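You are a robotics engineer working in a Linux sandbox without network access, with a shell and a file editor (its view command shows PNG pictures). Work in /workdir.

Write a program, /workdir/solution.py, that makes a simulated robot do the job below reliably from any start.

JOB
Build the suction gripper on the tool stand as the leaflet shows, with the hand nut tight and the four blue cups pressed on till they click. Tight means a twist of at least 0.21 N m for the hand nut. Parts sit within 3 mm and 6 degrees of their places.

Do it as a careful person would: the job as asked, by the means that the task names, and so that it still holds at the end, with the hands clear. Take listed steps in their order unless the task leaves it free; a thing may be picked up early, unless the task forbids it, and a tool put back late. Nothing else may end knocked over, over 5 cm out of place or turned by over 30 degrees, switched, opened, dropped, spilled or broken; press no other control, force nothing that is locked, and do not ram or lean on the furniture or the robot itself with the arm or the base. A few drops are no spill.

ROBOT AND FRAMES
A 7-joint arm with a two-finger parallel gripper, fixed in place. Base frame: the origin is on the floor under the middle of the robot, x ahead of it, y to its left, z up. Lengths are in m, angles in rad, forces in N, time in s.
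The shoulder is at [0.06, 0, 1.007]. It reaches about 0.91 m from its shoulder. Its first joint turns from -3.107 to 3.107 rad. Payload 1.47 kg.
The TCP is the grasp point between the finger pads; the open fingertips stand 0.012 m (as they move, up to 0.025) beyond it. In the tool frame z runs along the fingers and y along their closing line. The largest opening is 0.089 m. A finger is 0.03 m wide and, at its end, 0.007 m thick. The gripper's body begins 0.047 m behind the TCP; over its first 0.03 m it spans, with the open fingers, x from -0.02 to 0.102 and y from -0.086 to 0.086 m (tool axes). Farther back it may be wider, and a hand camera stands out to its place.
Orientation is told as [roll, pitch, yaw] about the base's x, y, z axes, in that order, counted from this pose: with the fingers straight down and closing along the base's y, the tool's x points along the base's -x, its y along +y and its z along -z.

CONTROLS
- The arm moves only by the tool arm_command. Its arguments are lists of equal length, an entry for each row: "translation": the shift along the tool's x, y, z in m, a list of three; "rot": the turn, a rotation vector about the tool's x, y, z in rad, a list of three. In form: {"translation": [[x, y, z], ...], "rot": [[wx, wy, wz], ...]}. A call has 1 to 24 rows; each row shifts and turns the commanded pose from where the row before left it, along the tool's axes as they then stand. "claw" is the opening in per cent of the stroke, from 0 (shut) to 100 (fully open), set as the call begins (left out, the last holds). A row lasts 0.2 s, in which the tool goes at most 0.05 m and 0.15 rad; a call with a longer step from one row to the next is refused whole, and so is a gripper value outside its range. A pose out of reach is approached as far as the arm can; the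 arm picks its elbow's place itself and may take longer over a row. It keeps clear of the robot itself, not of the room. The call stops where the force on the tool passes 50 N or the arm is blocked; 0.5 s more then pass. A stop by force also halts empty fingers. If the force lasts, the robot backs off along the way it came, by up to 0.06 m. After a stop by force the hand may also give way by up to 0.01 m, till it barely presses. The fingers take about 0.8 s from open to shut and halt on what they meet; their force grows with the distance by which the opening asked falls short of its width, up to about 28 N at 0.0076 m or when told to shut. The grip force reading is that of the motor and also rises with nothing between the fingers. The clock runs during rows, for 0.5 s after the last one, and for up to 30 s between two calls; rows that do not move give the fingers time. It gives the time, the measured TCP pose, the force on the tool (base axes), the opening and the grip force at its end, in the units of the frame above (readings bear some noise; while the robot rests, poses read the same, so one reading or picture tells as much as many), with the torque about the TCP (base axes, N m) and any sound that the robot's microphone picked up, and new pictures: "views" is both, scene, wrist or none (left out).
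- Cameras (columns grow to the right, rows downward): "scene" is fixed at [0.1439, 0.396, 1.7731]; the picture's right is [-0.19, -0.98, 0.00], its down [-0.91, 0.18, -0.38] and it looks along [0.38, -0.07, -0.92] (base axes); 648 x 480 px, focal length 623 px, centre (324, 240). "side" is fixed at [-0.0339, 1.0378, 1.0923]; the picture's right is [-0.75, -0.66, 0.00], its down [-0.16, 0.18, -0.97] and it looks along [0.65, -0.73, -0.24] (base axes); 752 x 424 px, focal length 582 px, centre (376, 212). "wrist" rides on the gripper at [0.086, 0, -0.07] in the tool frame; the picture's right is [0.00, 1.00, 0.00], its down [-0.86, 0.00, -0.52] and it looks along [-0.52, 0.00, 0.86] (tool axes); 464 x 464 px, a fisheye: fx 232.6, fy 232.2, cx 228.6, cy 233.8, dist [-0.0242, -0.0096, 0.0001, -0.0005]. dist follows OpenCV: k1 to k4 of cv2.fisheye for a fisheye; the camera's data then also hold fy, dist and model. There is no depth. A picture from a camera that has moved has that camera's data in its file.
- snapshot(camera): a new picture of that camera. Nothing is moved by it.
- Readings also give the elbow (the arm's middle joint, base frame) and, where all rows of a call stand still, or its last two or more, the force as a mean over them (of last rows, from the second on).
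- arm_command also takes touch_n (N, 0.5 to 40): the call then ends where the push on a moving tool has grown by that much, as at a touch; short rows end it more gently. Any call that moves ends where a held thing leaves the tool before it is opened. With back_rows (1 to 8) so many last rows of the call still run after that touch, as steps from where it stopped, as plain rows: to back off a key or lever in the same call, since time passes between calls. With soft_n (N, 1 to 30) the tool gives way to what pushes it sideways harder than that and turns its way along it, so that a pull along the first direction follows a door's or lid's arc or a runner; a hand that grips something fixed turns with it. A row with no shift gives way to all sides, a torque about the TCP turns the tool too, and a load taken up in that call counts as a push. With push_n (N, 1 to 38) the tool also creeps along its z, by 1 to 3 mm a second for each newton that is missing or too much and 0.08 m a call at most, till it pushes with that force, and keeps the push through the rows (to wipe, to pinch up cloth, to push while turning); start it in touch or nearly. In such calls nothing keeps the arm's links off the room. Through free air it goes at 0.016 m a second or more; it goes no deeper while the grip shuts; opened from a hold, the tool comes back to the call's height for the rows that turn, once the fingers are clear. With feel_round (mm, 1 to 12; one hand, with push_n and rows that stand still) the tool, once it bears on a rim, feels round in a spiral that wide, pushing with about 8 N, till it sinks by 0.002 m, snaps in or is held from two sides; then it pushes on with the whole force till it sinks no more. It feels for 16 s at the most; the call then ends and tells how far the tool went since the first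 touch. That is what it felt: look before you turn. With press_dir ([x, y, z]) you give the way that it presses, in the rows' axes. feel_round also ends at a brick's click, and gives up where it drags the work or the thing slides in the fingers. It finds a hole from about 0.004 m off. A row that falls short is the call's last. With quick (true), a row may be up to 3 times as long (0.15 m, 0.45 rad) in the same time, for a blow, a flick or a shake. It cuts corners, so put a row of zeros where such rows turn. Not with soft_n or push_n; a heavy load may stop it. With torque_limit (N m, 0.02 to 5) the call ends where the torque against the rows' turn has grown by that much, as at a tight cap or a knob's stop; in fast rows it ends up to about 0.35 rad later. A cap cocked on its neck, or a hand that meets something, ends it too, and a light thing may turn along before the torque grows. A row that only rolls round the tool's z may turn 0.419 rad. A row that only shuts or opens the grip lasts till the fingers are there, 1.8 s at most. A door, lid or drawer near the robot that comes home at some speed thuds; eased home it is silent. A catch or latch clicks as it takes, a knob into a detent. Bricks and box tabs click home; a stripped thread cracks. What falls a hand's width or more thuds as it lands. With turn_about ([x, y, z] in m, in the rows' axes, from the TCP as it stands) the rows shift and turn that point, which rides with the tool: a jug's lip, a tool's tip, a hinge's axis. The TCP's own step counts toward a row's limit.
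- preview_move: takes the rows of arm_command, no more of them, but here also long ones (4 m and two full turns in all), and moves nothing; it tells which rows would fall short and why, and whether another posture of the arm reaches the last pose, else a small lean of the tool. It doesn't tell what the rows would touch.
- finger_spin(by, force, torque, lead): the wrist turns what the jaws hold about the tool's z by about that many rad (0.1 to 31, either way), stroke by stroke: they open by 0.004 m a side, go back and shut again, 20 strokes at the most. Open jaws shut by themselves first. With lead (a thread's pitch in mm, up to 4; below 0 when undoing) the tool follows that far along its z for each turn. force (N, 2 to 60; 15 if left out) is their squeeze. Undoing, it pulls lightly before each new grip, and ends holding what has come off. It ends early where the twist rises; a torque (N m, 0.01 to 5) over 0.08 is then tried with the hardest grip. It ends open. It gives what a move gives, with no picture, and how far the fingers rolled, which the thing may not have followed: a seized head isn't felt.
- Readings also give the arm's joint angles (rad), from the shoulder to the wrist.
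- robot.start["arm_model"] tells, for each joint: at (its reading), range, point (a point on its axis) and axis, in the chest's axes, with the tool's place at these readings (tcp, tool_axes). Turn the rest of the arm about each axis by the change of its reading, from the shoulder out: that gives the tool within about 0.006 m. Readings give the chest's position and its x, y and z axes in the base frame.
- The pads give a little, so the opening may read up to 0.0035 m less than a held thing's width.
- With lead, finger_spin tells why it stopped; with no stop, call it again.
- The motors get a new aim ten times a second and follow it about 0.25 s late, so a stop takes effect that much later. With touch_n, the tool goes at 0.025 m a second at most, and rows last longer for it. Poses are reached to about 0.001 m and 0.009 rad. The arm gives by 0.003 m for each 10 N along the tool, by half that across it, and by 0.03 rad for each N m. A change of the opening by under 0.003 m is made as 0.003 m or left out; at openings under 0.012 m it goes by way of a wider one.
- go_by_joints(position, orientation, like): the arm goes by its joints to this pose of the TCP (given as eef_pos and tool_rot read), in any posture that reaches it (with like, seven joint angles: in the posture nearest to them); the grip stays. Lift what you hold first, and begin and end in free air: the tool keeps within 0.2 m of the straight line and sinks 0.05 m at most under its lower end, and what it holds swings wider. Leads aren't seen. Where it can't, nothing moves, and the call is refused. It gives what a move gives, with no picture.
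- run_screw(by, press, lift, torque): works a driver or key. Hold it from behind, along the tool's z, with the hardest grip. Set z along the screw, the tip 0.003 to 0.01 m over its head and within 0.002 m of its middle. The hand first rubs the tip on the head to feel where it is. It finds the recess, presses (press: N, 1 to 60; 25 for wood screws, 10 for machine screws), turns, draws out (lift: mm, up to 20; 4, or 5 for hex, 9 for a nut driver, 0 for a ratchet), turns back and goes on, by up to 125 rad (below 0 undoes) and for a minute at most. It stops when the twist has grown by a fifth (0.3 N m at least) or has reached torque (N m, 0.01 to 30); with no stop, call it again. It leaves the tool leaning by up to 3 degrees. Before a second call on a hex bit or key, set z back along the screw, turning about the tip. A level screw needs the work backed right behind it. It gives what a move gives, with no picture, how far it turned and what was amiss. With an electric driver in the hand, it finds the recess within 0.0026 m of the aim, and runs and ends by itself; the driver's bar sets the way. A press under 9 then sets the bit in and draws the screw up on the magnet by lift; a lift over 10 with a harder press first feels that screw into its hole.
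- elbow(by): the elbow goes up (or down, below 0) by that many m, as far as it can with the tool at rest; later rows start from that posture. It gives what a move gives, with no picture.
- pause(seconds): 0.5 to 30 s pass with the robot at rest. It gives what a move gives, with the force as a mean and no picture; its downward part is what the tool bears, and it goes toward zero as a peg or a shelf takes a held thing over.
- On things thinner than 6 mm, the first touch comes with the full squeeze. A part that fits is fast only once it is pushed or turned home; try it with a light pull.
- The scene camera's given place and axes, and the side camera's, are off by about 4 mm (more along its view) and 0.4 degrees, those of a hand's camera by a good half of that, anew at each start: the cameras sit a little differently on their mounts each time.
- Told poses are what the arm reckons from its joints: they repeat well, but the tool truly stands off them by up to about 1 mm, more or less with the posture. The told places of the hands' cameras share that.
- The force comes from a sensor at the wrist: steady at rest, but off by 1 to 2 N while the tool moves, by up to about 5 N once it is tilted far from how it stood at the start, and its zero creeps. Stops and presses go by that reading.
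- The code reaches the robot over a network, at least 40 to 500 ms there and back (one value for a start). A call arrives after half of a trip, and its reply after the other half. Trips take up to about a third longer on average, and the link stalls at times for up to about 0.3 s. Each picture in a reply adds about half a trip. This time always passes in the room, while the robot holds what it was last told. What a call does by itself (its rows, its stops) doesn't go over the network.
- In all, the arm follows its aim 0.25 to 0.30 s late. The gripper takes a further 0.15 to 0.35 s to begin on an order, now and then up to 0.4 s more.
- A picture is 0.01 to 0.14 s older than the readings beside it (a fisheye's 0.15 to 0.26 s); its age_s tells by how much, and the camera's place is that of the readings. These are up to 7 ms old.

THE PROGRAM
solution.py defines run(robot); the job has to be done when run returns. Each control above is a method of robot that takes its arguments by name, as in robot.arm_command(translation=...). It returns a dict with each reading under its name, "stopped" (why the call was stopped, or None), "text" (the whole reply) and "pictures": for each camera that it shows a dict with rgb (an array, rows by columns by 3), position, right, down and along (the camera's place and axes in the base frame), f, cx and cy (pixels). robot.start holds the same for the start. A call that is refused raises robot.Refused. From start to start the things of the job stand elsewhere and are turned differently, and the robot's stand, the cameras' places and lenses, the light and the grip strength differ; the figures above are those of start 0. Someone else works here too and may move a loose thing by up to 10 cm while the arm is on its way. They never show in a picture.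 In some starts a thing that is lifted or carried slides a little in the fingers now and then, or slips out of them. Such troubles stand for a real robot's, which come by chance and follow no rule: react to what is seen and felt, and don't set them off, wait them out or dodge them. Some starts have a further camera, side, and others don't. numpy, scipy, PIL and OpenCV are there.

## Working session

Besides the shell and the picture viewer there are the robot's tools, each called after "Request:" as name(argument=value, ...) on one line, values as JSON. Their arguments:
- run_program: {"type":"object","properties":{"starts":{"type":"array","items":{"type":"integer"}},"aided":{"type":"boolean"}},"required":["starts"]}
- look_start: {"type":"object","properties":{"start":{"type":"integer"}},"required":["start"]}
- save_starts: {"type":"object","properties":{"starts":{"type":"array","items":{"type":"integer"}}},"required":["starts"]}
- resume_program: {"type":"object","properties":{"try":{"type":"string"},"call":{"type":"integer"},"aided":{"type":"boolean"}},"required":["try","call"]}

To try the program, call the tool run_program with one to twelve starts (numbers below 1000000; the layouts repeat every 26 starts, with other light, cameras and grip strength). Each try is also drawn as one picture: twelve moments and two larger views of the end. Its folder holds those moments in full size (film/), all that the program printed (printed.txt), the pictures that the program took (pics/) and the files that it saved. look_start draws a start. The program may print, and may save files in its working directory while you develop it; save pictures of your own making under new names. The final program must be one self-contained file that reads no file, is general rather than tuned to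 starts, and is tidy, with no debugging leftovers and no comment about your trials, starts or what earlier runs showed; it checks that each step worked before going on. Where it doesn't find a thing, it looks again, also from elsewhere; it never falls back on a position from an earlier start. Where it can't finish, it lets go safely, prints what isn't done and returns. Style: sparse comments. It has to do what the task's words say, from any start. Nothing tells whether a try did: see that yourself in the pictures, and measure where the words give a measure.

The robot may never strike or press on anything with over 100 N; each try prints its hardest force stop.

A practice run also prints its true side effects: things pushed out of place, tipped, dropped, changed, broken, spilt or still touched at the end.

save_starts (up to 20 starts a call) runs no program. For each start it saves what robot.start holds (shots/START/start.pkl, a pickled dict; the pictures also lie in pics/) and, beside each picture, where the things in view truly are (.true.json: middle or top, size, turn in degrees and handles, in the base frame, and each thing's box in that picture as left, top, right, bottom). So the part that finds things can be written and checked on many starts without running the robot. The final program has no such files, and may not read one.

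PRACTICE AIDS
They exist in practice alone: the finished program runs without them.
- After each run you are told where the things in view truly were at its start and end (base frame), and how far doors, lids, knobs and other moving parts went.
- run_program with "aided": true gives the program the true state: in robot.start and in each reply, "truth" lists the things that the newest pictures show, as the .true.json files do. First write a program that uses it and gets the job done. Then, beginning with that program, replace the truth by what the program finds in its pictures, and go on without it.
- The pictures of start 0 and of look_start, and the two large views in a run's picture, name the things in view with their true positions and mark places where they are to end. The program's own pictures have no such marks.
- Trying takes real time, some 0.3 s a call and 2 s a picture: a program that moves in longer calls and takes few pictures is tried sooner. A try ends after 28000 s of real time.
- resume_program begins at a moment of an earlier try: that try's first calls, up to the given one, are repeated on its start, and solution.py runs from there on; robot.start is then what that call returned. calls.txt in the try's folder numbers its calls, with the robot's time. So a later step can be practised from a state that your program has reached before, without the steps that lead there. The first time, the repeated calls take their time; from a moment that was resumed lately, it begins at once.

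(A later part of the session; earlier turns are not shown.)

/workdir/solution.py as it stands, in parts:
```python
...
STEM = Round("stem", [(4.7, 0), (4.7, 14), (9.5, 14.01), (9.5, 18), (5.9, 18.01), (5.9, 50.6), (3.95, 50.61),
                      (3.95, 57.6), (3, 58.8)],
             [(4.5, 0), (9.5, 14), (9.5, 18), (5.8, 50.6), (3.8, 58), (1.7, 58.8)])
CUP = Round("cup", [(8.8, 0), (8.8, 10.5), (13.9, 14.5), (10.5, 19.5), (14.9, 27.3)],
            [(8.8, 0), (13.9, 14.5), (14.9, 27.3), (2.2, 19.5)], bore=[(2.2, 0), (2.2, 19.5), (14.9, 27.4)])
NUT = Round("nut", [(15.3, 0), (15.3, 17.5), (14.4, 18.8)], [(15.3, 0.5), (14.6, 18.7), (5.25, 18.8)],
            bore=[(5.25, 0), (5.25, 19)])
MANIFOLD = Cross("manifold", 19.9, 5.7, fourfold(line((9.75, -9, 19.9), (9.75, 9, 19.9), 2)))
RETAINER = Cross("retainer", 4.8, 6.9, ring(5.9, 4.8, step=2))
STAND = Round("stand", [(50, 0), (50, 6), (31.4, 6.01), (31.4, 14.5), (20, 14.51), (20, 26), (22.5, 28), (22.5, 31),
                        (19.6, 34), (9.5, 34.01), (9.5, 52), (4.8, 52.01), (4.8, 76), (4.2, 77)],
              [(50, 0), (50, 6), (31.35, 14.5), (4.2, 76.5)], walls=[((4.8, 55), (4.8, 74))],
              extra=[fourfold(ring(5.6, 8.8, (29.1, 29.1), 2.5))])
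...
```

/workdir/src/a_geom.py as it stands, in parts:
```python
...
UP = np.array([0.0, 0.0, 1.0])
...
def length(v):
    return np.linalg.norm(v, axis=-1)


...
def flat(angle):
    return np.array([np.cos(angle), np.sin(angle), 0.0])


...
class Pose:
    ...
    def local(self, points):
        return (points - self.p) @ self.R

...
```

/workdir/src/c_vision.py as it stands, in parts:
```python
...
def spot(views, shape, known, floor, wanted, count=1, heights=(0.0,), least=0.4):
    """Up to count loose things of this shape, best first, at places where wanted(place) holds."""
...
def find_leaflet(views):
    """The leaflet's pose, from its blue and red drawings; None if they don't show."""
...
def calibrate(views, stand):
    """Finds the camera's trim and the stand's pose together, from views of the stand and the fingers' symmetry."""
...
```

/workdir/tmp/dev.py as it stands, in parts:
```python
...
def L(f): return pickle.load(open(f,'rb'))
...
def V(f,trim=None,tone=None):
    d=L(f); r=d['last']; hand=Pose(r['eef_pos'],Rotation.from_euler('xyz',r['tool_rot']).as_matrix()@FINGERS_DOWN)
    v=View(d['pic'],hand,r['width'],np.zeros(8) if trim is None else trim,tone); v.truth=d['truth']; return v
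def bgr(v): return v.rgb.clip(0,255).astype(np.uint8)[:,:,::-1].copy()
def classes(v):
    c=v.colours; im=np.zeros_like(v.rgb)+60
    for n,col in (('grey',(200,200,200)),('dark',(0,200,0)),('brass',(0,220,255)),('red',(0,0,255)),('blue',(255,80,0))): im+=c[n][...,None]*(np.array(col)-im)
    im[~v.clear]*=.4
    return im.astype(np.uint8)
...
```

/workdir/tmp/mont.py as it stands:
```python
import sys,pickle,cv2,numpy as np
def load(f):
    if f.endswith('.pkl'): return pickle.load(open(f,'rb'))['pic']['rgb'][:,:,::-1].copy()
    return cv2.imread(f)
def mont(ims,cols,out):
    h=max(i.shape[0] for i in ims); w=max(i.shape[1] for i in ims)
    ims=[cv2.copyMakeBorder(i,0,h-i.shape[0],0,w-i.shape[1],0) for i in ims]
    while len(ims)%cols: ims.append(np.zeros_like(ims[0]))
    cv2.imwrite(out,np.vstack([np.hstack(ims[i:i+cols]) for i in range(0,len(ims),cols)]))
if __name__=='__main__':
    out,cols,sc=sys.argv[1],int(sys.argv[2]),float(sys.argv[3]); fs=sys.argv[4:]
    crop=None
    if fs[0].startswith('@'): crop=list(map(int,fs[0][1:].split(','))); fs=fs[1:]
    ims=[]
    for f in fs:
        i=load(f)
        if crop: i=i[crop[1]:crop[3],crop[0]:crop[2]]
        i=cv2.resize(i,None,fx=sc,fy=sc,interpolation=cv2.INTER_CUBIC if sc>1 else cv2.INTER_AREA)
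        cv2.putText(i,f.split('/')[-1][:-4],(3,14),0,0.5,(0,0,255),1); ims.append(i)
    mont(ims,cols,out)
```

View /workdir/start0/pics/000_scene.png

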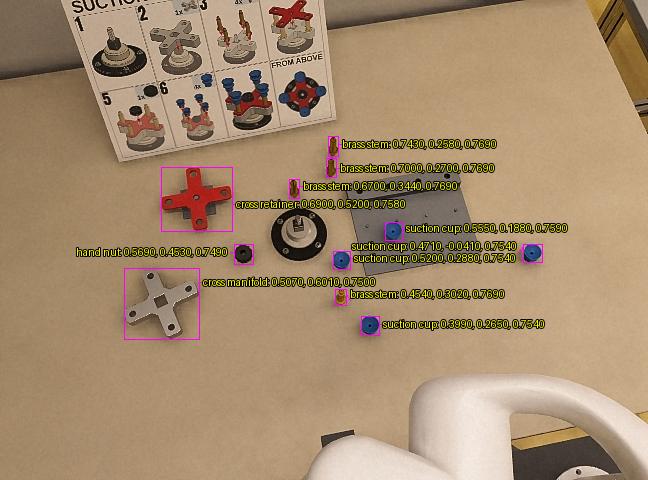

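```bash
cd /workdir; cat src/e9.py; ls runs/012_start104; python -c "
import pickle
t=pickle.load(open('runs/012_start104/things.pkl','rb'))
print(type(t)); print(t)
" | cut -c1-2500
```

```text
def run(robot):
    a=Arm(Tap(robot)); T=.74; things={}
    def look():
        o=a.robot.snapshot(camera='wrist')
        for t in o['truth']: things[(t['name'],tuple(np.round(t['centre'],2)))]=t
    for t in robot.start['truth']: things[(t['name'],tuple(np.round(t['centre'],2)))]=t
    for i,b in enumerate((.8,.27,-.27,-.8)):
        g=eye(SHOULDER*[1,1,0]+flat(b)*.52+UP*T,.38,b,LENS_PITCH)
        if i==0: a.by_joints(g)
        a.move(g,rest=2,opening=.03); show(a,'survey'); look()
    ts=list(things.values())
    ret=[t for t in ts if 'retainer' in t['name']][0]; st=np.array([ret['centre'][0]-.1,ret['centre'][1]-.17,T]); az=bearing(st)
    for h,t in ((-1.3,0),(1.3,0),(0,.54)):
        g=eye(st+UP*.04,.22,az+h,t); log('slack',slack(g))
        if h==1.3: a.move(eye(st+UP*.04,.22,az,.3))
        a.move(g,rest=2); show(a,'cal'); look()
    sel=[t for t in ts if t.get('tilt',0)>5 and 'leaf' not in t['name']]
    for n in ('manifold','nut','stem','cup'):
        sel.append(sorted([t for t in ts if n in t['name']],key=lambda t:-t['centre'][0])[0])
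    for t in sorted(sel,key=lambda t:t['centre'][1]):
        c=np.array(t['centre']); 
        for tilt in (.2,.3,.4,.5,.6,.7):
            g=eye(c,.24,bearing(c),tilt)
            if slack(g)>.015: break
        a.move(g,rest=2); show(a,t['name']); look()
    pickle.dump(list(things.values()),open('things.pkl','wb'))
calls.txt
film
film.png
pics
printed.txt
solution.py
things.pkl
v003.pkl
v005.pkl
v007.pkl
v009.pkl
v011.pkl
v014.pkl
v016.pkl
v018.pkl
v020.pkl
v022.pkl
v024.pkl
<class 'list'>
[{'name': 'cross manifold', 'centre': [0.507, 0.601, 0.75], 'size': [0.126, 0.126, 0.02], 'yaw': 15.0, 'tilt': 0, 'foot_top_z': [0.74, 0.76]}, {'name': 'cross retainer', 'centre': [0.69, 0.52, 0.758], 'size': [0.126, 0.126, 0.005], 'yaw': -90.0, 'tilt': 0, 'foot_top_z': [0.756, 0.761]}, {'name': 'brass stem', 'centre': [0.67, 0.344, 0.769], 'size': [0.019, 0.019, 0.059], 'yaw': 136.0, 'tilt': 0, 'foot_top_z': [0.74, 0.799]}, {'name': 'brass stem', 'centre': [0.743, 0.258, 0.769], 'size': [0.019, 0.019, 0.059], 'yaw': -3.0, 'tilt': 0, 'foot_top_z': [0.74, 0.799]}, {'name': 'brass stem', 'centre': [0.454, 0.302, 0.769], 'size': [0.019, 0.019, 0.059], 'yaw': -47.0, 'tilt': 0, 'foot_top_z': [0.74, 0.799]}, {'name': 'brass stem', 'centre': [0.7, 0.27, 0.769], 'size': [0.019, 0.019, 0.059], 'yaw': 123.0, 'tilt': 0, 'foot_top_z': [0.74, 0.799]}, {'name': 'suction cup', 'centre': [0.52, 0.288, 0.754], 'size': [0.03, 0.03, 0.028], 'yaw': 115.0, 'tilt': 0, 'foot_top_z': [0.74, 0.768]}, {'name': 'suction cup', 'centre': [0.399, 0.265, 0.754], 'size': [0.03, 0.03, 0.028], 'yaw': -6.0, 'tilt': 0, 'foot_top_z': [0.74, 0.768]}, {'name': 'suction cup', 'centre': [0.555, 0.188, 0.759], 'size': [0.03, 0.03, 0.028], 'yaw': -150.0, 'tilt': 0, 'foot_top_z': [0.745, 0.773]}, {'name': 'suction cup', 'centre':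 [0.471, -0.041, 0.754], 'size': [0.03, 0.03, 0.028], 'yaw': -88.0, 'tilt': 0, 'foot_top_z': [0.74, 0.768]}, {'name': 'hand nut', 'centre': [0.569, 0.453, 0.749], 'size': [0.032, 0.032, 0.019], 'yaw': -63.0, 'tilt': 0, 'foot_top_z': [0.74, 0.759]}, {'name': 'leaflet', 'centre': [0.904, 0.449, 0.873], 'size': [0.42, 0.193, 0.265], 'yaw': -88.0, 'tilt': 0, 'foot_top_z': [0.74, 1.005]}]
```

```bash
cd /workdir; cat > tmp/s1.py <<'EOF'
from dev import *
dirs=sorted(glob.glob('/workdir/runs/01[23]_start*'),key=lambda d:d[-3:])
if len(sys.argv)>1: dirs=[d for d in dirs if d[-3:] in sys.argv[1:]]
out={}
for d in dirs:
    t0=time.time()
    ts=L(d+'/things.pkl')
    views=[]; tone=None
    for n in (3,5,7,9):
        v=V(f'{d}/v{n:03d}.pkl',None,tone); views.append(v); tone=v.tone
    t1=time.time()
    lf=find_leaflet(views); t2=time.time()
    tl=[t for t in ts if t['name']=='leaflet'][0]; y=np.radians(tl['yaw']+90); lo=np.array(tl['centre'][:2])-0.0965*flat(y)[:2]
    known=[(LEAFLET,lf)] if lf else []
    st=spot(views,STAND,known,lambda p:TABLE,lambda p:0.2<p[0]<0.9 and abs(p[1])<0.7); t3=time.time()
    ret=[t for t in ts if 'retainer' in t['name']][0]; ts0=np.array([ret['centre'][0]-.1,ret['centre'][1]-.17,TABLE])
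    msg=f"{d[-3:]} leaflet "+(f"{((lf.p[:2]-lo)*1e3).round(0)} {np.degrees(lf.yaw-y):.0f}" if lf else 'None')
    if st:
        s,p=st[0]; msg+=f" stand {s:.2f} {((p.p-ts0)*1e3).round(1)}"
        cv=[V(f'{d}/v{n:03d}.pkl',None,tone) for n in (11,14,16)]
        trim,p=calibrate(cv,p); t4=time.time()
        msg+=f" cal {((p.p-ts0)*1e3).round(2)} {np.degrees(p.yaw):.1f} trim {(trim*[1e3,1e3,1e3,1e3,1e3,1e3,1,1]).round(1)}"
        out[d[-3:]]=(trim,p.p,p.R,lf.p if lf else None,lf.R if lf else None,tone)
    print(msg,'t',np.diff([t0,t1,t2,t3,t4]).round(1),flush=True)
if len(sys.argv)==1: pickle.dump(out,open('/workdir/tmp/cal.pkl','wb'))
EOF
cd tmp && python s1.py
```

```text
104 leaflet [-5. -6.] 0 stand 0.66 [-2.  -0.3  0. ] cal [ 0.41 -0.29  0.68] -0.2 trim [ 0.6 -0.  -2.9  2.4  0.7  1.3 -0.4  0.9] t [0.2 0.1 0.1 0.6]
105 leaflet [ 1. -2.] 0 stand 0.55 [0.1 4.6 0. ] cal [-0.5  -1.49  0.27] -0.1 trim [ 0.8  0.2  0.2 -0.7  2.9 -0.9 -1.3 -0.3] t [0.1 0.1 0.1 0.6]
106 leaflet [ 1. -2.] -0 stand 0.61 [1.2 0.4 0. ] cal [ 0.24 -0.2   0.6 ] -0.0 trim [-0.6  0.3 -0.7  0.3 -1.3  3.4  0.7  0.1] t [0.1 0.1 0.1 0.6]
107 leaflet [-3.  1.] 0 stand 0.62 [-1.   2.3  0. ] cal [-0.19  0.48  0.25] 0.0 trim [ 0.7  0.9 -4.7  0.9  1.2  2.6 -0.5  0.3] t [0.1 0.1 0.2 0.6]
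108 leaflet [-0. -4.] -0 stand 0.68 [ 2.4 -1.1  0. ] cal [ 0.2  -0.19  0.27] -0.0 trim [ 0.   0.6 -1.3  0.4  0.3 -0.5 -0.2  0.1] t [0.1 0.1 0.1 0.6]
109 leaflet [2. 1.] 0 stand 0.63 [1.  3.1 0. ] cal [ 0.3  -0.23  0.46] -0.0 trim [ 0.1 -0.3  1.4 -0.8  3.   4.8 -0.8 -0.4] t [0.1 0.1 0.1 0.6]
110 leaflet [ 4. -1.] 0 stand 0.66 [1.8 2.3 0. ] cal [ 0.61 -0.13  0.47] 0.2 trim [-0.3  0.5  1.  -0.8  0.7  2.  -0.2 -0.4] t [0.1 0.1 0.1 0.6]
111 leaflet [ 9. -2.] -1 stand 0.60 [4.5 1.  0. ] cal [ 1.12 -0.55  0.27] -0.2 trim [-2.5  1.1  3.3 -0.2  0.9 -0.6 -0.4 -0.2] t [0.1 0.1 0.1 0.5]
112 leaflet [3. 3.] 0 stand 0.62 [0.5 4.3 0. ] cal [-0.25  0.2   0.66] -0.0 trim [ 0.3 -0.2  2.1 -1.4  2.   2.6 -0.6 -0.6] t [0.1 0.1 0.2 0.6]
113 leaflet [-1.  0.] -1 stand 0.64 [-1.2  2.1  0. ] cal [0.13 0.1  0.32] -0.0 trim [ 0.4 -1.5 -0.8  0.3  1.1  2.8 -0.6  0.1] t [0.1 0.1 0.1 0.6]
114 leaflet [ 5. -1.] -0 stand 0.59 [0.3 5.  0. ] cal [-0.35 -0.07  0.63] 0.1 trim [ 1.   0.   3.7 -0.8  0.1 -3.1 -0.3 -0.4] t [0.1 0.1 0.1 0.6]
115 leaflet [ 2. -1.] -1 stand 0.58 [0.3 2.1 0. ] cal [0.18 0.01 0.63] -0.0 trim [ 0.6 -0.5  3.   0.6  0.9 -2.1 -0.4  0.1] t [0.1 0.1 0.1 0.6]
116 leaflet [ 2. -0.] -0 stand 0.61 [1.1 0.  0. ] cal [-0.36  0.22  0.55] -0.1 trim [-1.4 -0.6  2.  -0.3  0.5  4.7 -0.1 -0.2] t [0.1 0.1 0.1 0.6]
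117 leaflet [ 1. -3.] 0 stand 0.65 [ 1.5 -0.8  0. ] cal [-0.1  -0.63  0.72] 0.0 trim [-1.8  0.4 -0.2  0.7  2.5  0.5 -0.8  0.2] t [0.1 0.1 0.1 0.6]
118 leaflet [1. 1.] 0 stand 0.61 [-1.5  2.3  0. ] cal [ 0.12 -0.32  0.39] 0.3 trim [-0.2 -0.   0.5  1.   3.5  1.8 -1.1  0.4] t [0.1 0.1 0.2 0.6]
119 leaflet [1. 3.] -1 stand 0.61 [-1.   5.4  0. ] cal [ 0.1  -0.21  0.32] -0.2 trim [ 3.  -0.3  2.5 -0.4  2.1  1.6 -0.5 -0.3] t [0.1 0.1 0.1 0.6]
120 leaflet [4. 0.] -0 stand 0.60 [0.3 3.6 0. ] cal [-0.1   0.38  0.53] -0.1 trim [ 0.3 -0.3  3.3 -0.8  1.5  0.2 -0.6 -0.3] t [0.1 0.1 0.2 0.6]
121 leaflet [ 1. -0.] -0 stand 0.64 [-0.3  2.8  0. ] cal [ 0.32 -0.22  0.74] -0.1 trim [ 1.5 -0.6  0.7  0.2  0.1  1.   0.1  0.1] t [0.1 0.1 0.2 0.6]
122 leaflet [4. 2.] -1 stand 0.64 [1.5 3.9 0. ] cal [ 0.14 -0.48  0.81] -0.0 trim [ 0.4  0.8  1.7 -0.7  2.2  0.5 -0.9 -0.3] t [0.1 0.1 0.1 0.6]
123 leaflet [ 2. -3.] 0 stand 0.60 [0.5 1.2 0. ] cal [-0.02 -0.26  0.28] 0.1 trim [-0.1  0.4  0.1  0.3  0.6  0.3 -0.3  0.1] t [0.1 0.1 0.2 0.6]
124 leaflet [ 0. -3.] -0 stand 0.60 [-0.9  2.6  0. ] cal [ 0.15 -0.7   0.64] -0.1 trim [ 1.2  0.1  1.4  1.1  2.8 -2.9 -1.   0.4] t [0.1 0.1 0.1 0.6]
125 leaflet [ 0. -2.] -0 stand 0.64 [0.9 1.4 0. ] cal [-1.08 -0.73  0.43] 0.0 trim [-0.4  1.  -0.2  1.1  0.7 -0.  -0.3  0.4] t [0.1 0.1 0.2 0.6]
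126 leaflet [-0.  0.] 0 stand 0.67 [1.1 3.1 0. ] cal [-0.19  0.62  0.1 ] 0.2 trim [-0.9  1.3 -1.2  0.8  2.3  1.1 -0.8  0.3] t [0.1 0.1 0.1 0.6]
127 leaflet [3. 2.] -1 stand 0.53 [-0.4  4.5  0. ] cal [ 0.89 -0.25  0.31] -0.2 trim [ 0.8 -1.   3.   0.4  3.8  5.5 -0.9  0. ] t [0.1 0.1 0.1 0.6]
```

```bash
cd /workdir; cat > tmp/s2.py <<'EOF'
from dev import *
dirs=sorted(glob.glob('/workdir/runs/01[23]_start*'),key=lambda d:d[-3:])
if len(sys.argv)>1: dirs=[d for d in dirs if d[-3:] in sys.argv[1:]]
cal=L('/workdir/tmp/cal.pkl')
for d in dirs:
    t0=time.time()
    ts=L(d+'/things.pkl'); trim,sp,sR,lp,lR,tone=cal[d[-3:]]
    stand=Pose(sp,sR)
    views=[V(f'{d}/v{n:03d}.pkl',trim,tone) for n in (3,5,7,9,11,14,16)]
    known=[(LEAFLET,Pose(lp,lR)),(STAND,stand)]
    area=lambda p:0.2<p[0]<0.95 and abs(p[1])<0.75
    msg=d[-3:]
    ret=spot(views,RETAINER,known,lambda p:TABLE+POST_TOP,area)
    known+=[(RETAINER,ret[0][1]),(POST,Pose(ret[0][1].p-UP*POST_TOP))]
    tr=spot(views,TRAY,known,lambda p:TABLE,area,least=0.1)
    msg+=' tray '+(f"{tr[0][0]:.2f} {((tr[0][1].p-stand.p)*1e3).round(0)} {np.degrees(tr[0][1].yaw):.0f}" if tr else 'None')
    tray=tr[0][1]; known.append((TRAY,tray))
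    def floor(p):
        q=tray.local(np.array([p[0],p[1],TABLE]))
        return TABLE+(0.005 if abs(q[0])<0.087 and abs(q[1])<0.104 else 0)
    for sh,n in ((RETAINER,1),(MANIFOLD,1),(STEM,4),(CUP,4),(NUT,1)):
        f=ret if sh is RETAINER else spot(views,sh,known,floor,area,n+1,least=0.2)
        tt=[t for t in ts if sh.name in t['name']]
        msg+=f' | {sh.name}'
        for s,p in f:
            c=p(sh.middle); e=min((length(c-t['centre']),i) for i,t in enumerate(tt))
            msg+=f' {s:.2f}'+(f':{e[0]*1e3:.0f}' if e[0]<0.02 else f'(X {c.round(2)})')+(f'L{np.degrees(p.lean):.0f}' if p.lean>.1 else '')
        known+=[(sh,p) for s,p in f[:n]]
    print(msg,'t',round(time.time()-t0,1),flush=True)
EOF
cd tmp && python s2.py
```

```text
104 tray 0.84 [ -12. -207.   -1.] 0 | retainer 0.77:2 | manifold 0.44:8 0.30(X [0.94 0.28 0.75]) | stem 0.72:1 0.70:1 0.69:1 0.68:2 | cup 0.77:2 0.73:1 0.72:1 0.66:1 | nut 0.72:1 0.28(X [ 0.37 -0.75  0.75]) t 10.9
105 tray 0.84 [ -11. -208.   -0.] 0 | retainer 0.77:2 | manifold 0.46:2 0.22(X [ 0.89 -0.05  0.75]) | stem 0.72:1 0.64:1 0.64:3 0.60:2 | cup 0.80:1 0.80:1 0.76:1 0.74:1 | nut 0.75:3 0.22(X [0.66 0.24 0.75]) t 9.5
106 tray 0.83 [ -11. -206.   -1.] 0 | retainer 0.78:1 | manifold 0.55:1 0.30(X [0.96 0.18 0.75]) | stem 0.75:1 0.74:1 0.74:1 0.70:1 0.22(X [0.23 0.27 0.75])L96 | cup 0.83:1 0.81:1 0.76:1 0.73:1 | nut 0.81:1 0.26(X [0.72 0.44 0.76])L90 t 13.9
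107 tray 0.79 [ -10. -208.   -0.] 0 | retainer 0.78:3 | manifold 0.57:7 0.34(X [ 0.9  -0.13  0.75]) | stem 0.74:1 0.72:1 0.72:1 0.70:1 | cup 0.82:1 0.77:1 0.75:1 0.73:1 | nut 0.76:1 0.24(X [0.67 0.24 0.76])L90 t 9.5
108 tray 0.85 [ -10. -208.   -0.] 0 | retainer 0.77:1 | manifold 0.53:3 0.35(X [0.94 0.16 0.75]) | stem 0.75:1 0.73:1 0.72:2 0.69:1 | cup 0.82:1 0.81:0 0.77:1 0.71:2L180 | nut 0.68:1 0.26(X [0.66 0.45 0.75]) t 15.9
109 tray 0.80 [ -13. -208.   -0.] 0 | retainer 0.78:1 | manifold 0.48:5 0.30(X [0.94 0.21 0.75]) | stem 0.74:0 0.68:2 0.66:1 0.64:1 0.21(X [ 0.32 -0.38  0.77]) | cup 0.82:1 0.75:1 0.72:1 0.70:2 | nut 0.70:2 0.33(X [ 0.45 -0.75  0.76])L90 t 11.8
110 tray 0.85 [ -11. -206.   -0.] 0 | retainer 0.79:2 | manifold 0.61:3 0.37(X [0.93 0.09 0.75]) | stem 0.73:1 0.73:1 0.68:1 0.64:1 | cup 0.82:1 0.80:1 0.78:1 0.67:1 | nut 0.79:1 0.27(X [0.67 0.44 0.76])L90 t 12.3
111 tray 0.84 [ -10. -206.   -0.] 0 | retainer 0.78:1 | manifold 0.43:6 0.25(X [0.93 0.19 0.75]) | stem 0.68:1 0.68:1 0.68:2 0.58:3L96 | cup 0.79:1 0.74:3 0.69:1 0.68:2 | nut 0.79:2 0.32(X [ 0.45 -0.76  0.75]) t 9.9
112 tray 0.84 [ -11. -209.   -1.] 0 | retainer 0.78:1 | manifold 0.54:3 0.31(X [0.92 0.08 0.75]) | stem 0.74:1 0.72:1 0.72:1 0.67:1 0.25(X [ 0.33 -0.52  0.75])L96 | cup 0.80:1 0.79:1 0.77:1 0.73:3 | nut 0.77:2 0.26(X [0.66 0.35 0.75]) t 11.7
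113 tray 0.82 [ -14. -206.   -0.] 0 | retainer 0.79:1 | manifold 0.53:4 0.32(X [0.92 0.24 0.75]) | stem 0.72:1 0.71:2 0.70:2 0.70:1 | cup 0.81:1 0.79:1 0.77:1 0.70:2 | nut 0.76:2 0.29(X [ 0.5  -0.75  0.75]) t 10.3
114 tray 0.78 [ -11. -208.   -1.] 0 | retainer 0.79:2 | manifold 0.62:2 0.33(X [0.94 0.09 0.75]) | stem 0.72:1 0.70:1 0.68:1 0.66:1 | cup 0.82:1 0.82:0 0.71:2 0.70:1 | nut 0.75:1 0.27(X [0.67 0.44 0.76])L90 t 10.7
115 tray 0.79 [ -11. -207.   -1.] 0 | retainer 0.78:2 | manifold 0.62:3 0.39(X [0.94 0.13 0.75]) | stem 0.72:1 0.65:1 0.64:0 0.63:1 | cup 0.80:1 0.77:1 0.76:1 0.72:0 | nut 0.71:1 0.25(X [0.67 0.44 0.76])L90 t 13.8
116 tray 0.79 [ -11. -205.   -1.] 0 | retainer 0.78:1 | manifold 0.53:2 0.28(X [0.92 0.17 0.75]) | stem 0.76:1 0.74:1 0.73:0 0.64:1 | cup 0.82:1 0.79:1 0.78:1 0.74:1 | nut 0.51:1 0.28(X [0.67 0.44 0.76])L90 t 11.0
117 tray 0.77 [ -13. -207.   -1.] 0 | retainer 0.76:2 | manifold 0.56:2 0.21(X [ 0.93 -0.15  0.75]) | stem 0.75:2 0.73:2 0.63:1 0.62:1 | cup 0.81:1 0.80:2 0.77:3 0.69:1 | nut 0.80:2 0.27(X [ 0.64 -0.77  0.75]) t 10.7
118 tray 0.84 [ -11. -206.   -0.] 0 | retainer 0.78:2 | manifold 0.62:4 0.21(X [ 0.51 -0.57  0.75]) | stem 0.71:1 0.69:1 0.66:1 0.58:1 0.21(X [ 0.35 -0.47  0.75])L96 | cup 0.80:1 0.72:1 0.71:1 0.67:1 | nut 0.70:1 0.24(X [0.71 0.39 0.75]) t 12.4
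119 tray 0.81 [ -12. -208.   -0.] 0 | retainer 0.78:1 | manifold 0.64:3 0.32(X [0.94 0.22 0.75]) | stem 0.71:1 0.69:1 0.67:1 | cup 0.76:1 0.72:2 0.70:1 0.69:2 | nut 0.67:0 0.25(X [0.67 0.44 0.76])L90 t 10.2
120 tray 0.84 [ -12. -208.   -1.] 0 | retainer 0.78:1 | manifold 0.55:4 0.31(X [0.91 0.07 0.75]) | stem 0.75:1 0.74:1 0.72:1 0.67:1 0.24(X [ 0.33 -0.52  0.75])L96 | cup 0.83:2 0.80:1 0.79:1 0.77:2 | nut 0.52:2 0.26(X [0.66 0.35 0.75]) t 10.6
121 tray 0.82 [ -12. -206.   -1.] 0 | retainer 0.78:1 | manifold 0.52:3 0.21(X [ 0.91 -0.02  0.75]) | stem 0.75:1 0.74:1 0.73:1 0.68:1 0.25(X [ 0.33 -0.52  0.75])L96 | cup 0.81:1 0.77:1 0.76:2 0.71:2 | nut 0.74:1 0.26(X [0.67 0.34 0.76])L90 t 12.6
122 tray 0.81 [ -10. -208.   -1.] 0 | retainer 0.79:1 | manifold 0.53:2 0.26(X [0.93 0.03 0.75]) | stem 0.76:0 0.75:1 0.70:1 0.68:1 | cup 0.80:1 0.80:1 0.78:1 0.73:1 | nut 0.44:1 0.26(X [0.67 0.44 0.76])L90 t 13.1
123 tray 0.83 [ -13. -207.   -0.] 0 | retainer 0.77:2 | manifold 0.48:3 0.30(X [0.95 0.04 0.75]) | stem 0.70:0 0.69:1 0.62:1 0.61:1 0.23(X [ 0.32 -0.52  0.75])L96 | cup 0.81:0 0.80:1 0.73:2 0.71:1 | nut 0.49:2 0.25(X [ 0.62 -0.01  0.76])L90 t 9.4
124 tray 0.81 [ -13. -209.   -1.] 0 | retainer 0.78:1 | manifold 0.59:2 0.35(X [0.95 0.13 0.75]) | stem 0.75:1 0.73:2 0.72:2 0.71:2 | cup 0.78:1 0.76:3 0.75:2 0.71:1 | nut 0.79:2 0.26(X [0.67 0.49 0.76])L90 t 11.2
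125 tray 0.80 [ -10. -209.   -0.] 0 | retainer 0.78:1 | manifold 0.62:3 0.30(X [ 0.91 -0.    0.75]) | stem 0.68:1 0.66:1 0.62:2 0.60:3 | cup 0.82:1 0.77:1 0.75:3 0.69:1 | nut 0.78:1 0.23(X [0.66 0.24 0.75]) t 11.9
126 tray 0.83 [ -10. -209.   -0.] 0 | retainer 0.78:1 | manifold 0.58:1 0.29(X [ 0.92 -0.12  0.75]) | stem 0.74:1 0.73:1 0.71:1 0.64:1 | cup 0.82:1 0.81:2 0.77:1 0.73:2 | nut 0.68:1 0.27(X [0.45 0.3  0.76])L90 t 14.4
127 tray 0.83 [ -14. -209.   -0.] 0 | retainer 0.77:3 | manifold 0.54:4 0.27(X [0.94 0.3  0.75]) | stem 0.70:1 0.67:2 0.65:1 0.59:2 0.31(X [ 0.32 -0.34  0.77]) | cup 0.79:2 0.73:1 0.71:1 0.67:3 | nut 0.73:3 0.30(X [ 0.45 -0.71  0.75]) t 13.6
```

```bash
cd /workdir/tmp; cat > s3.py <<'EOF'
from dev import *
d='/workdir/runs/013_start119'
ts=L(d+'/things.pkl')
for t in ts: print(t['name'],t['centre'],t['tilt'])
cal=L('cal.pkl'); trim,sp,sR,lp,lR,tone=cal['119']
views=[V(f'{d}/v{n:03d}.pkl',trim,tone) for n in (3,5,7,9,11,14,16)]
mont([bgr(v) for v in views[:4]]+[classes(v) for v in views[:4]],4,'a.png')
for d in sorted(glob.glob('/workdir/runs/01[23]_start*')):
    print(d[-3:],len(L(d+'/things.pkl')),end='; ')
EOF
python s3.py
```

```text
cross manifold [0.463, 0.372, 0.75] 0
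cross retainer [0.69, 0.47, 0.758] 0
brass stem [0.443, -0.012, 0.769] 0
brass stem [0.664, 0.364, 0.769] 0
brass stem [0.611, 0.365, 0.769] 0
brass stem [0.685, 0.167, 0.769] 0
suction cup [0.745, 0.054, 0.754] 0
suction cup [0.593, 0.099, 0.759] 0
suction cup [0.417, 0.224, 0.754] 0
suction cup [0.447, 0.144, 0.754] 0
hand nut [0.559, -0.08, 0.749] 0
leaflet [0.919, 0.392, 0.873] 0
104 12; 105 12; 106 12; 107 12; 108 12; 109 12; 110 12; 111 12; 112 12; 113 12; 114 12; 115 12; 116 12; 117 12; 118 12; 119 12; 120 12; 121 12; 122 12; 123 12; 124 12; 125 12; 126 12; 127 12; 
```

View /workdir/tmp/a.png

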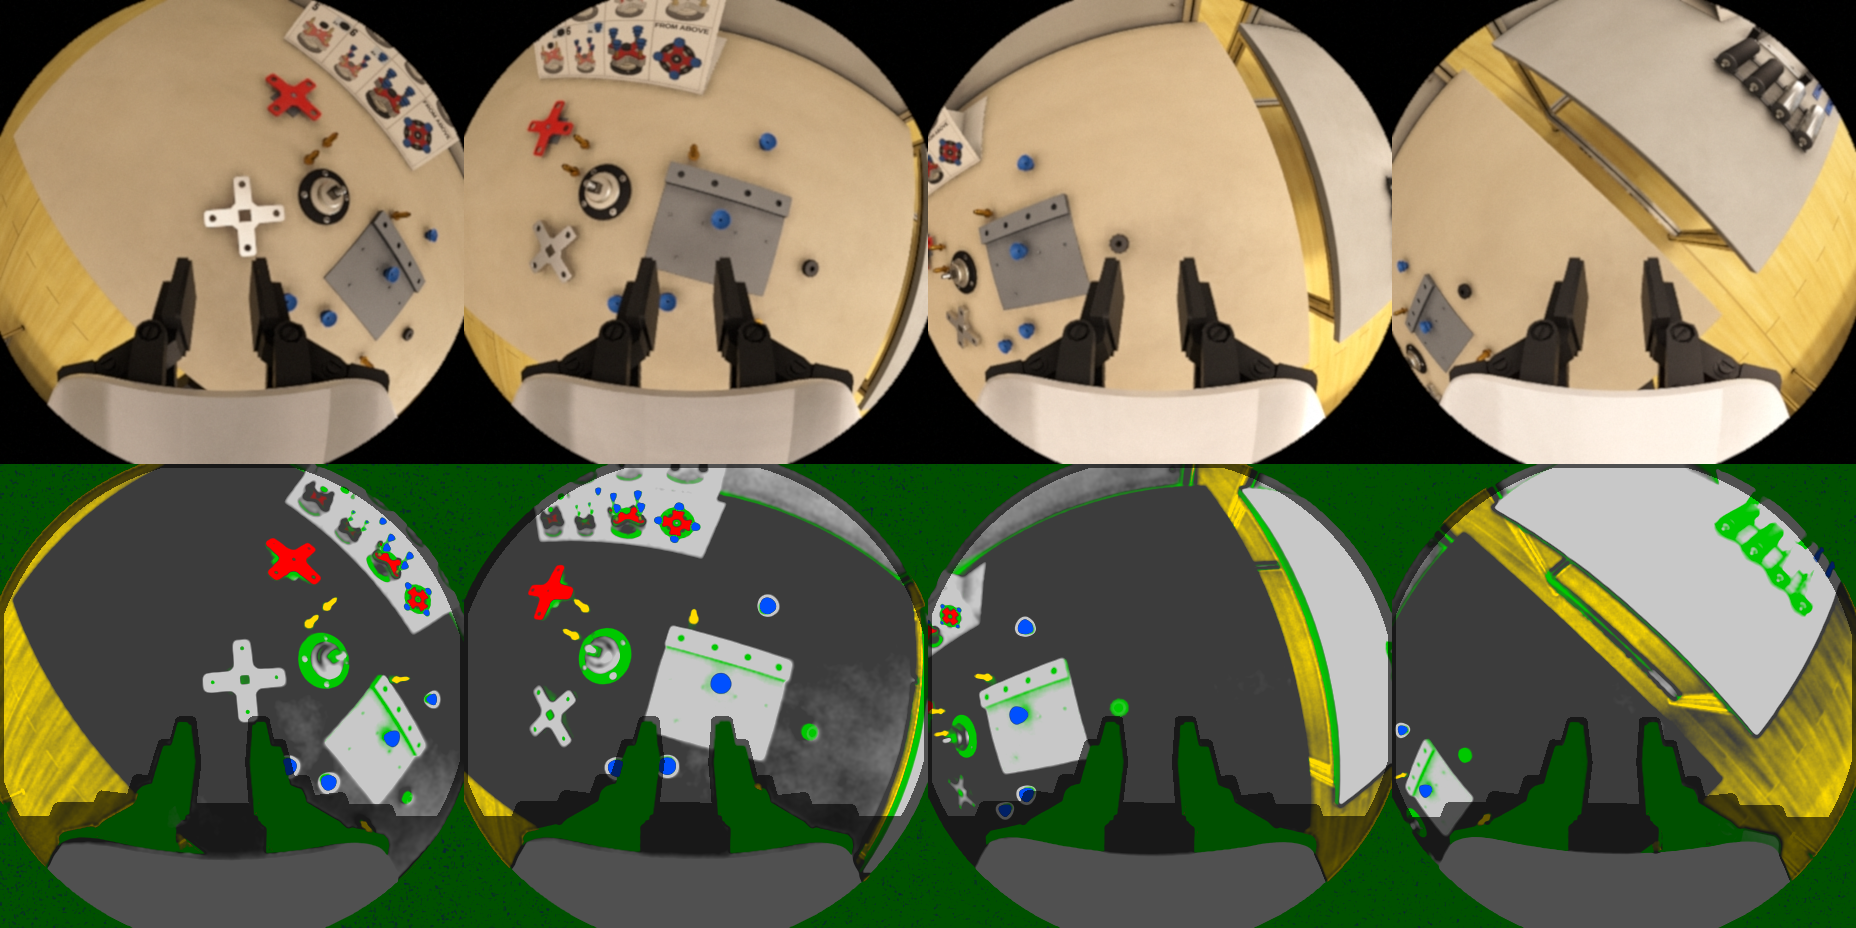

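```bash
cd /workdir; for r in 003 004 005 009 010; do echo == $r; head -c 1500 runs/${r}_start0/printed.txt; ls runs/${r}_start0 | head -8 | tr '\n' ' '; done; cat src/e4lib.py
```

```text
== 003
time: 2.9
eef_pos: [0.4508, 0.26, 0.9999]
tool_rot: [-0.005, 0.3, -2.559]
contact_force: [0.0, 0.4, -0.1]
torque: [-0.05, 0.01, -0.02]
width: 0.0887
grip_force: 0.0
joint angles: [0.628, -0.229, -0.04, 2.285, -0.007, 0.787, 0.007]
elbow: [0.0489, -0.0107, 1.304]
chest position: [0.0001, 0.0001, 1.007]
chest axes: [[1.0, 0.0, 0.0], [0.0, 1.0, 0.0], [0.0, 0.0, 1.0]]
 t 2.9 p [0.4508 0.26   0.9999] err [ 0.8  0.  -0.1] rerr [0.004  0.0026 0.0004] F [0.0, 0.4, -0.1] T [-0.05, 0.01, -0.02] w 0.0887 0.0 q [0.628, -0.229, -0.04, 2.285, -0.007, 0.787, 0.007] None
taken dict_keys(['stopped', 'text', 'taken', 'truth', 'pictures'])
high t 4.9 p [0.5581 0.3292 0.9855] err [-0.4  0.  -0.2] rerr [-0.0009 -0.0018 -0.0001] F [-0.3, 0.4, 0.1] T [-0.03, -0.01, -0.03] w 0.0887 0.0 q [0.614, 0.098, -0.031, 2.093, 0.003, 0.41, -0.002] None
st1 t 6.8 p [0.5579 0.3292 0.8759] err [-0.6  0.   0.2] rerr [-0.0009 -0.0018 -0.0021] F [0.1, 0.3, -0.1] T [-0.01, 0.01, -0.03] w 0.0887 0.0 q [0.602, 0.291, -0.017, 2.196, 0.012, 0.115, -0.007] None
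st2 t 8.4 p [0.558  0.3283 0.8253] err [-0.5 -0.9 -0.4] rerr [-0.0009 -0.0018 -0.0021] F [-0.1, 0.4, 0.1] T [-0.03, 0.01, -0.03] w 0.0887 0.1 q [0.593, 0.41, -0.007, 2.204, 0.014, -0.014, -0.009] None
st3 t 11.7 p [0.6038 0.3587 0.8821] err [-0.2 -0.6  0.6] rerr [ 0.0003 -0.0022  0.001 ] F [-0.2, -0.1, 0.1] T [0.01, -0.03, 0.0] w 0.0887 0.0 q [0.588, 0.709, -0.007, 1.276, 0.003, 1.157, -0.003] None
st4 t 15.2 p [0.5845 0.3655 0.8821] err [-0.3 -0.5  0.6] rerr [ 0.c30.pkl c60.pkl calls.txt film film.png high.pkl man0.pkl man1.pkl == 004
stA t 9.6 p [0.5534 0.3775 0.8406] err [-0.6 -0.3 -0.2] rerr [ 0.0026  0.0005 -0.0011] F [-0.2, 0.5, -0.2] T [-0.05, -0.03, -0.02] w 0.0887 0.0 q [0.733, 0.62, 0.086, 1.609, -0.677, 0.972, -1.274] None
stB t 15.1 p [0.5734 0.362  0.8649] err [-0.5 -0.4 -0.8] rerr [ 0.0032  0.0013 -0.0011] F [0.2, 0.2, -0.2] T [-0.01, 0.03, -0.02] w 0.0887 0.1 q [0.686, 0.593, 0.096, 1.583, -0.665, 0.998, -1.34] None
cupA t 21.7 p [ 0.47   -0.046   0.7947] err [-0.1  0.5  0.2] rerr [-0.003   0.0005  0.003 ] F [-0.2, 0.3, -0.4] T [-0.06, -0.01, 0.0] w 0.0887 0.1 q [0.278, 0.232, -0.188, 2.337, -0.625, 0.82, -0.824] None
cupB t 23.3 p [ 0.4629 -0.0896  0.7859] err [ 0.2 -0.2  0.1] rerr [-0.0003 -0.0018 -0.0042] F [-0.2, 0.0, -0.3] T [0.0, -0.01, 0.02] w 0.0887 0.0 q [0.164, 0.202, -0.236, 2.405, -0.588, 0.668, -0.976] None
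cupC t 30.9 p [ 0.4005 -0.0335  0.7577] err [-0.6  0.5  2.9] rerr [-0.002  -0.0028  0.0028] F [-2.8, 1.4, 9.2] T [0.05, 0.09, -0.01] w 0.0893 0.0 q [-0.307, 0.241, 0.232, 3.04, 0.089, -0.679, -0.086] None
stemA t 38.9 p [0.4549 0.2985 0.8264] err [-0.2  0.4 -0.1] rerr [ 0.0002  0.0028 -0.0038] F [0.1, 0.3, -0.2] T [-0.05, 0.02, 0.0] w 0.0887 0.0 q [0.607, 0.469, 0.248, 1.859, -0.572, 1.185, -0.691] None
stemB t 40.5 p [0.4685 0.2528 0.8147] err [0.1 0.2 0.4] rerr [-0.0014 -0.0024  0.0002] F [-0.1, 0.2, -0.1] T [-0.03, -0.02, 0.0] w 0.0887 0.1 q [0.424, 0.342, 0.25, 2.072, -0.468, 0.908, -0.866] None
nutA t 45.9 p [0.5724 0.3912 0.7772] err [-0.1  0.3  0.1] rerr [ 0.0001 -0.002calls.txt cupA.pkl cupB.pkl cupC.pkl film film.png leaf.pkl manA.pkl == 005
[   -1.08    -0.62     0.66    -0.89     2.54     1.34 -1092.92  -389.49] [589.24 350.56 740.4 ] yaw -0.40 ax [0. 0.]
slack 0.07077933034123607
[8] pre p [461.6 588.2 811.2] err [-0.55 -0.78 -0.28] [-0.26  0.97 -1.21] F [-0.3, 0.2, 0.1] T [-0.03, -0.03, -0.02] w 0.0499 0.0  {"joints allow a turn about the tool's z of": [2.618, -4.363]}
[506.34 600.4  739.03] yaw 14.90 ax [0.01 0.  ] 0.8345588235294118
[10]  p [461.8 588.1 810. ] err [ 0.33 -0.36 -0.52] [-0.23  0.85  0.52] F [-0.3, 0.1, 0.2] T [-0.01, -0.02, 0.0] w 0.0499 0.0  {"joints allow a turn about the tool's z of": [2.618, -4.363]}
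[11] x p [461.8 588.1 810.1] err [ 0.03 -0.36 -0.42] [-0.23  0.85  0.52] F [-0.3, 0.1, 0.2] T [-0.01, -0.02, 0.0] w 0.0499 0.0  {"joints allow a turn about the tool's z of": [2.618, -4.363]}
[12] x p [461.7 588.1 810.1] err [-0.37 -0.36 -0.42] [-0.23  0.85  0.52] F [-0.3, 0.1, 0.1] T [-0.01, -0.03, 0.0] w 0.0499 0.1  {"joints allow a turn about the tool's z of": [2.618, -4.363]}
[13] x p [462.8 587.9 810.2] err [ 0.43 -0.56 -0.32] [-0.23  0.85  0.52] F [-0.5, 0.0, 0.0] T [0.01, -0.06, -0.01] w 0.0499 0.1  {"joints allow a turn about the tool's z of": [2.618, -4.363]}
[14] x p [462.7 588.  810.2] err [ 0.03 -0.46 -0.32] [-0.23  0.85  0.52] F [-0.5, 0.1, 0.0] T [0.0, -0.06, -0.01] w 0.0499 0.0  {"joints allow a turn about the tool's z of": [2.618, -4.363]}
[15] -x p [462.7 588.  810.2] err [ 0.33 -0.46 -0.32] [-0.23  0.85  0.52] F [-0.5, 0.1, 0.0] T [0.01, -0.05, -0.02] w 0.0499 0.0  {"joints acalls.txt film film.png pics printed.txt solution.py v003.pkl v005.pkl == 009
-1.4445926535897933
[2] set p [590.4 350.6 831.2] err [ 0.9  0.6 -0.8] [ 1.66  1.5  -4.41] F [-0.3, 0.1, -0.3] T [0.0, -0.03, -0.01] w 0.0477 0.1  {'mean force': [-0.26, 0.1, -0.29]}
[4] grip p [589.7 350.8 831.4] err [ 0.2  0.8 -0.6] [ 1.82  4.66 -4.41] F [-3.2, 2.1, -0.5] T [-0.09, -0.34, 0.06] w 0.0313 28.1  {'mean force': [-3.03, 0.81, 0.54]}
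[([0.59, 0.35, 0.785], -3.0, [0.775, 0.795]), ([0.59, 0.35, 0.813], -129.0, [0.804, 0.823])]
[6] turn p [589.8 350.8 831.4] err [ 0.3  0.8 -0.6] [0.87 7.23 4.59] F [-5.1, 0.5, 0.4] T [-0.1, -0.36, 0.17] w 0.0313 27.6  {'mean force': [-4.07, 0.64, 0.5]}
[7] turn p [589.8 350.8 831.3] err [ 0.3  0.8 -0.7] [0.18 7.61 4.58] F [-3.1, 1.5, -0.2] T [-0.07, -0.08, 0.15] w 0.0313 28.0  {'mean force': [-4.4, 0.34, 0.24]}
[8] turn p [589.8 350.7 831.3] err [ 0.3  0.7 -0.7] [3.11 6.27 1.59] F [-5.3, -1.0, 1.6] T [0.09, 0.18, 0.26] w 0.0313 27.7  {'mean force': [-3.5, 0.33, 0.2]}
[([0.59, 0.35, 0.785], -3.0, [0.775, 0.795]), ([0.59, 0.35, 0.813], -133.0, [0.804, 0.823])]
[10] turn p [589.8 350.7 831.3] err [ 0.3  0.7 -0.7] [ 1.07  8.48 12.58] F [-5.0, -0.3, 0.1] T [-0.01, -0.27, 0.18] w 0.0313 28.3  {'mean force': [-4.04, 0.05, 0.1]}
[11] turn p [589.8 350.7 831.3] err [ 0.3  0.7 -0.7] [0.86 7.57 5.58] F [-4.9, 0.0, 0.3] T [0.03, -0.11, 0.28] w 0.0313 27.7  {'mean force': [-3.49, 0.35, 0.16]}
[12] turn p [589.9 350.7 831.3] err [ 0.4  0.7 -0.7] [1.94 7.02 6.59] F [-4.7, -0.6, 1.4] T [-0.07, 0.18, 0.26] w 0.0313 27.7  {'mean force': [-3.36, 0.41, calls.txt film film.png pics printed.txt solution.py v005.pkl v009.pkl == 010
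[2] set p [589.3 349.9 831.7] err [-0.2 -0.1 -0.3] [-0.04  5.38 -3.41] F [-0.3, 0.2, -0.4] T [-0.03, -0.03, -0.01] w 0.0477 0.1  {'mean force': [-0.26, 0.25, -0.39]}
[4] grip p [589.3 349.9 831.8] err [-0.2 -0.1 -0.2] [ 1.61  6.88 -2.41] F [-0.4, 1.0, -0.2] T [-0.07, -0.39, 0.04] w 0.0313 27.7  {'mean force': [-0.23, 0.25, 0.59]}
[([0.59, 0.35, 0.785], -3.0, [0.775, 0.795]), ([0.59, 0.35, 0.813], -129.0, [0.804, 0.823])]
0 [0.15, 0.15, 0.14, 0.0] 0.11 0.0313 {} None
1 [0.26, 0.15, 0.09, 0.07] 0.143 0.0313 {} None
2 [0.38, 0.21, 0.08, 0.12] 0.197 0.0313 {} None
[([0.59, 0.35, 0.785], -3.0, [0.775, 0.795]), ([0.59, 0.35, 0.813], -141.0, [0.804, 0.823])]
3 [0.34, 0.12, 0.01, 0.11] 0.145 0.0307 {} None
4 [0.41, 0.14, 0.04, -0.01] 0.145 0.0307 {} None
5 [0.36, 0.39, 0.23, 0.04] 0.255 0.0307 {} None
[([0.59, 0.35, 0.785], -3.0, [0.775, 0.795]), ([0.59, 0.35, 0.813], -152.0, [0.804, 0.823])]
6 [0.47, 0.53, 0.09, -0.01] 0.27 0.0313 {} None
7 [0.55, 0.15, 0.16, 0.35] 0.302 0.0313 {} None
8 [0.35, 0.34, 0.15, 0.34] 0.295 0.0316 {} None
[([0.59, 0.35, 0.785], -3.0, [0.775, 0.795]), ([0.59, 0.35, 0.813], -159.0, [0.804, 0.823])]
9 [0.33, 0.06, 0.22, -0.03] 0.145 0.0319 {} None
10 [0.28, 0.12, -0.03, 0.12] 0.122 0.0319 {} None
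11 [0.18, 0.04, -0.12, -0.03] 0.018 0.0316 {} None
[([0.59, 0.35, 0.785], -3.0, [0.775, 0.795]), ([0.59, 0.35, 0.813], -159.0, [0.804, 0.823])]
12 [0.05, -0.04, 0.02, -0.09] -0.015 0.0313 {} None
13 [0.24, 0.04, -0.02, 0.35] 0.152 0.0307 {} None
14 [0.27, 0.16, 0.32calls.txt film film.png pics printed.txt solution.py v005.pkl v018.pkl def truth_things(reply):
    out=[]
    for t in reply['truth']:
        sh={'manifold':MANIFOLD,'retainer':RETAINER,'stem':STEM,'cup':CUP,'nut':NUT}.get(t['name'].split()[-1])
        if sh: out.append((sh,Pose([*t['centre'][:2],t['foot_top_z'][0]],yawed(np.radians(t['yaw'])))))
    return out
def pick(a,sh,pose,head,tilt,zg,d,w,opening,gx=0.,off=0.):
    R=attitude(head,tilt); tip=tip_reach(w)
    g=Pose(pose.p+UP*zg-flat(head)*off-R@np.array([gx,0,tip-d]),R); print('slack',slack(g))
    a.move(Pose([*a.aim.p[:2],.92],a.aim.R),Pose([*g.p[:2],.92],R),g.shifted(UP*.05),rest=1,opening=opening); show(a,'pre')
    v=a.look(); m2,ok=fit(v,sh,pose,[5,5,.3,.1,.1,5 if isinstance(sh,Cross) else .01],reach=7); print(ps(m2),ok)
    g=m2*pose.inv()*g
    a.move(g.shifted(UP*.05),g,step=.015,rest=1); show(a,'down')
    a.grip(0); show(a,'grip')
    held=a.hand.inv()*m2
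    a.move(a.aim.shifted(UP*.02),step=.01); a.move(Pose([*a.aim.p[:2],.92],a.aim.R),rest=2); show(a,'lifted')
    v=a.look(); m3,ok=fit(v,sh,a.hand*held,[3,3,3,3,3,3]); print('in hand',ps(m3),ok,'exp',ps(a.hand*held))
    return held
def place(a,sh,held,ref,refpose,local,head,tilt,heights,depth,push=6,bias=(0,0,0),others=()):
    R=attitude(head,tilt); goal=refpose*local
    g=Pose(goal.p-R@held.p,R)
    a.move(Pose([*g.p[:2],.92],R),g.shifted(UP*heights[0]),rest=1); show(a,'over')
    for h in heights[1:]:
        v=a.look(); m3,ok=fit(v,sh,a.hand*held,[1,.7,1,1,3,1],axes=a.hand.R); held=a.hand.inv()*m3
        refpose,ok2=fit(v,ref,refpose,[3,3,.5,.1,.1,3],others=[(sh,m3),*others]); print(ps(m3),round(ok,2),'|',ps(refpose),round(ok2,2))
        goal=refpose*local
        if isinstance(sh,Round): goal=Pose(goal.p,turn_between(m3.axis,UP)@m3.R)
        else: goal=Pose(goal.p,yawed(goal.yaw-wrap(goal.yaw-m3.yaw,QUARTER)*0+QUARTER*np.round((m3.yaw-goal.yaw)/QUARTER)))
        a.move(goal.shifted(UP*h+np.array(bias))*m3.inv()*a.aim,step=.01,rest=1); show(a,'al')
    print('off',((a.hand*held).p-goal.p)*1e3)
    a.move(a.aim.shifted(-UP*(h+depth)),step=.004,touch_n=push); show(a,'touch')
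    print('off',((a.hand*held).p-goal.p)*1e3)
    return held,goal
```

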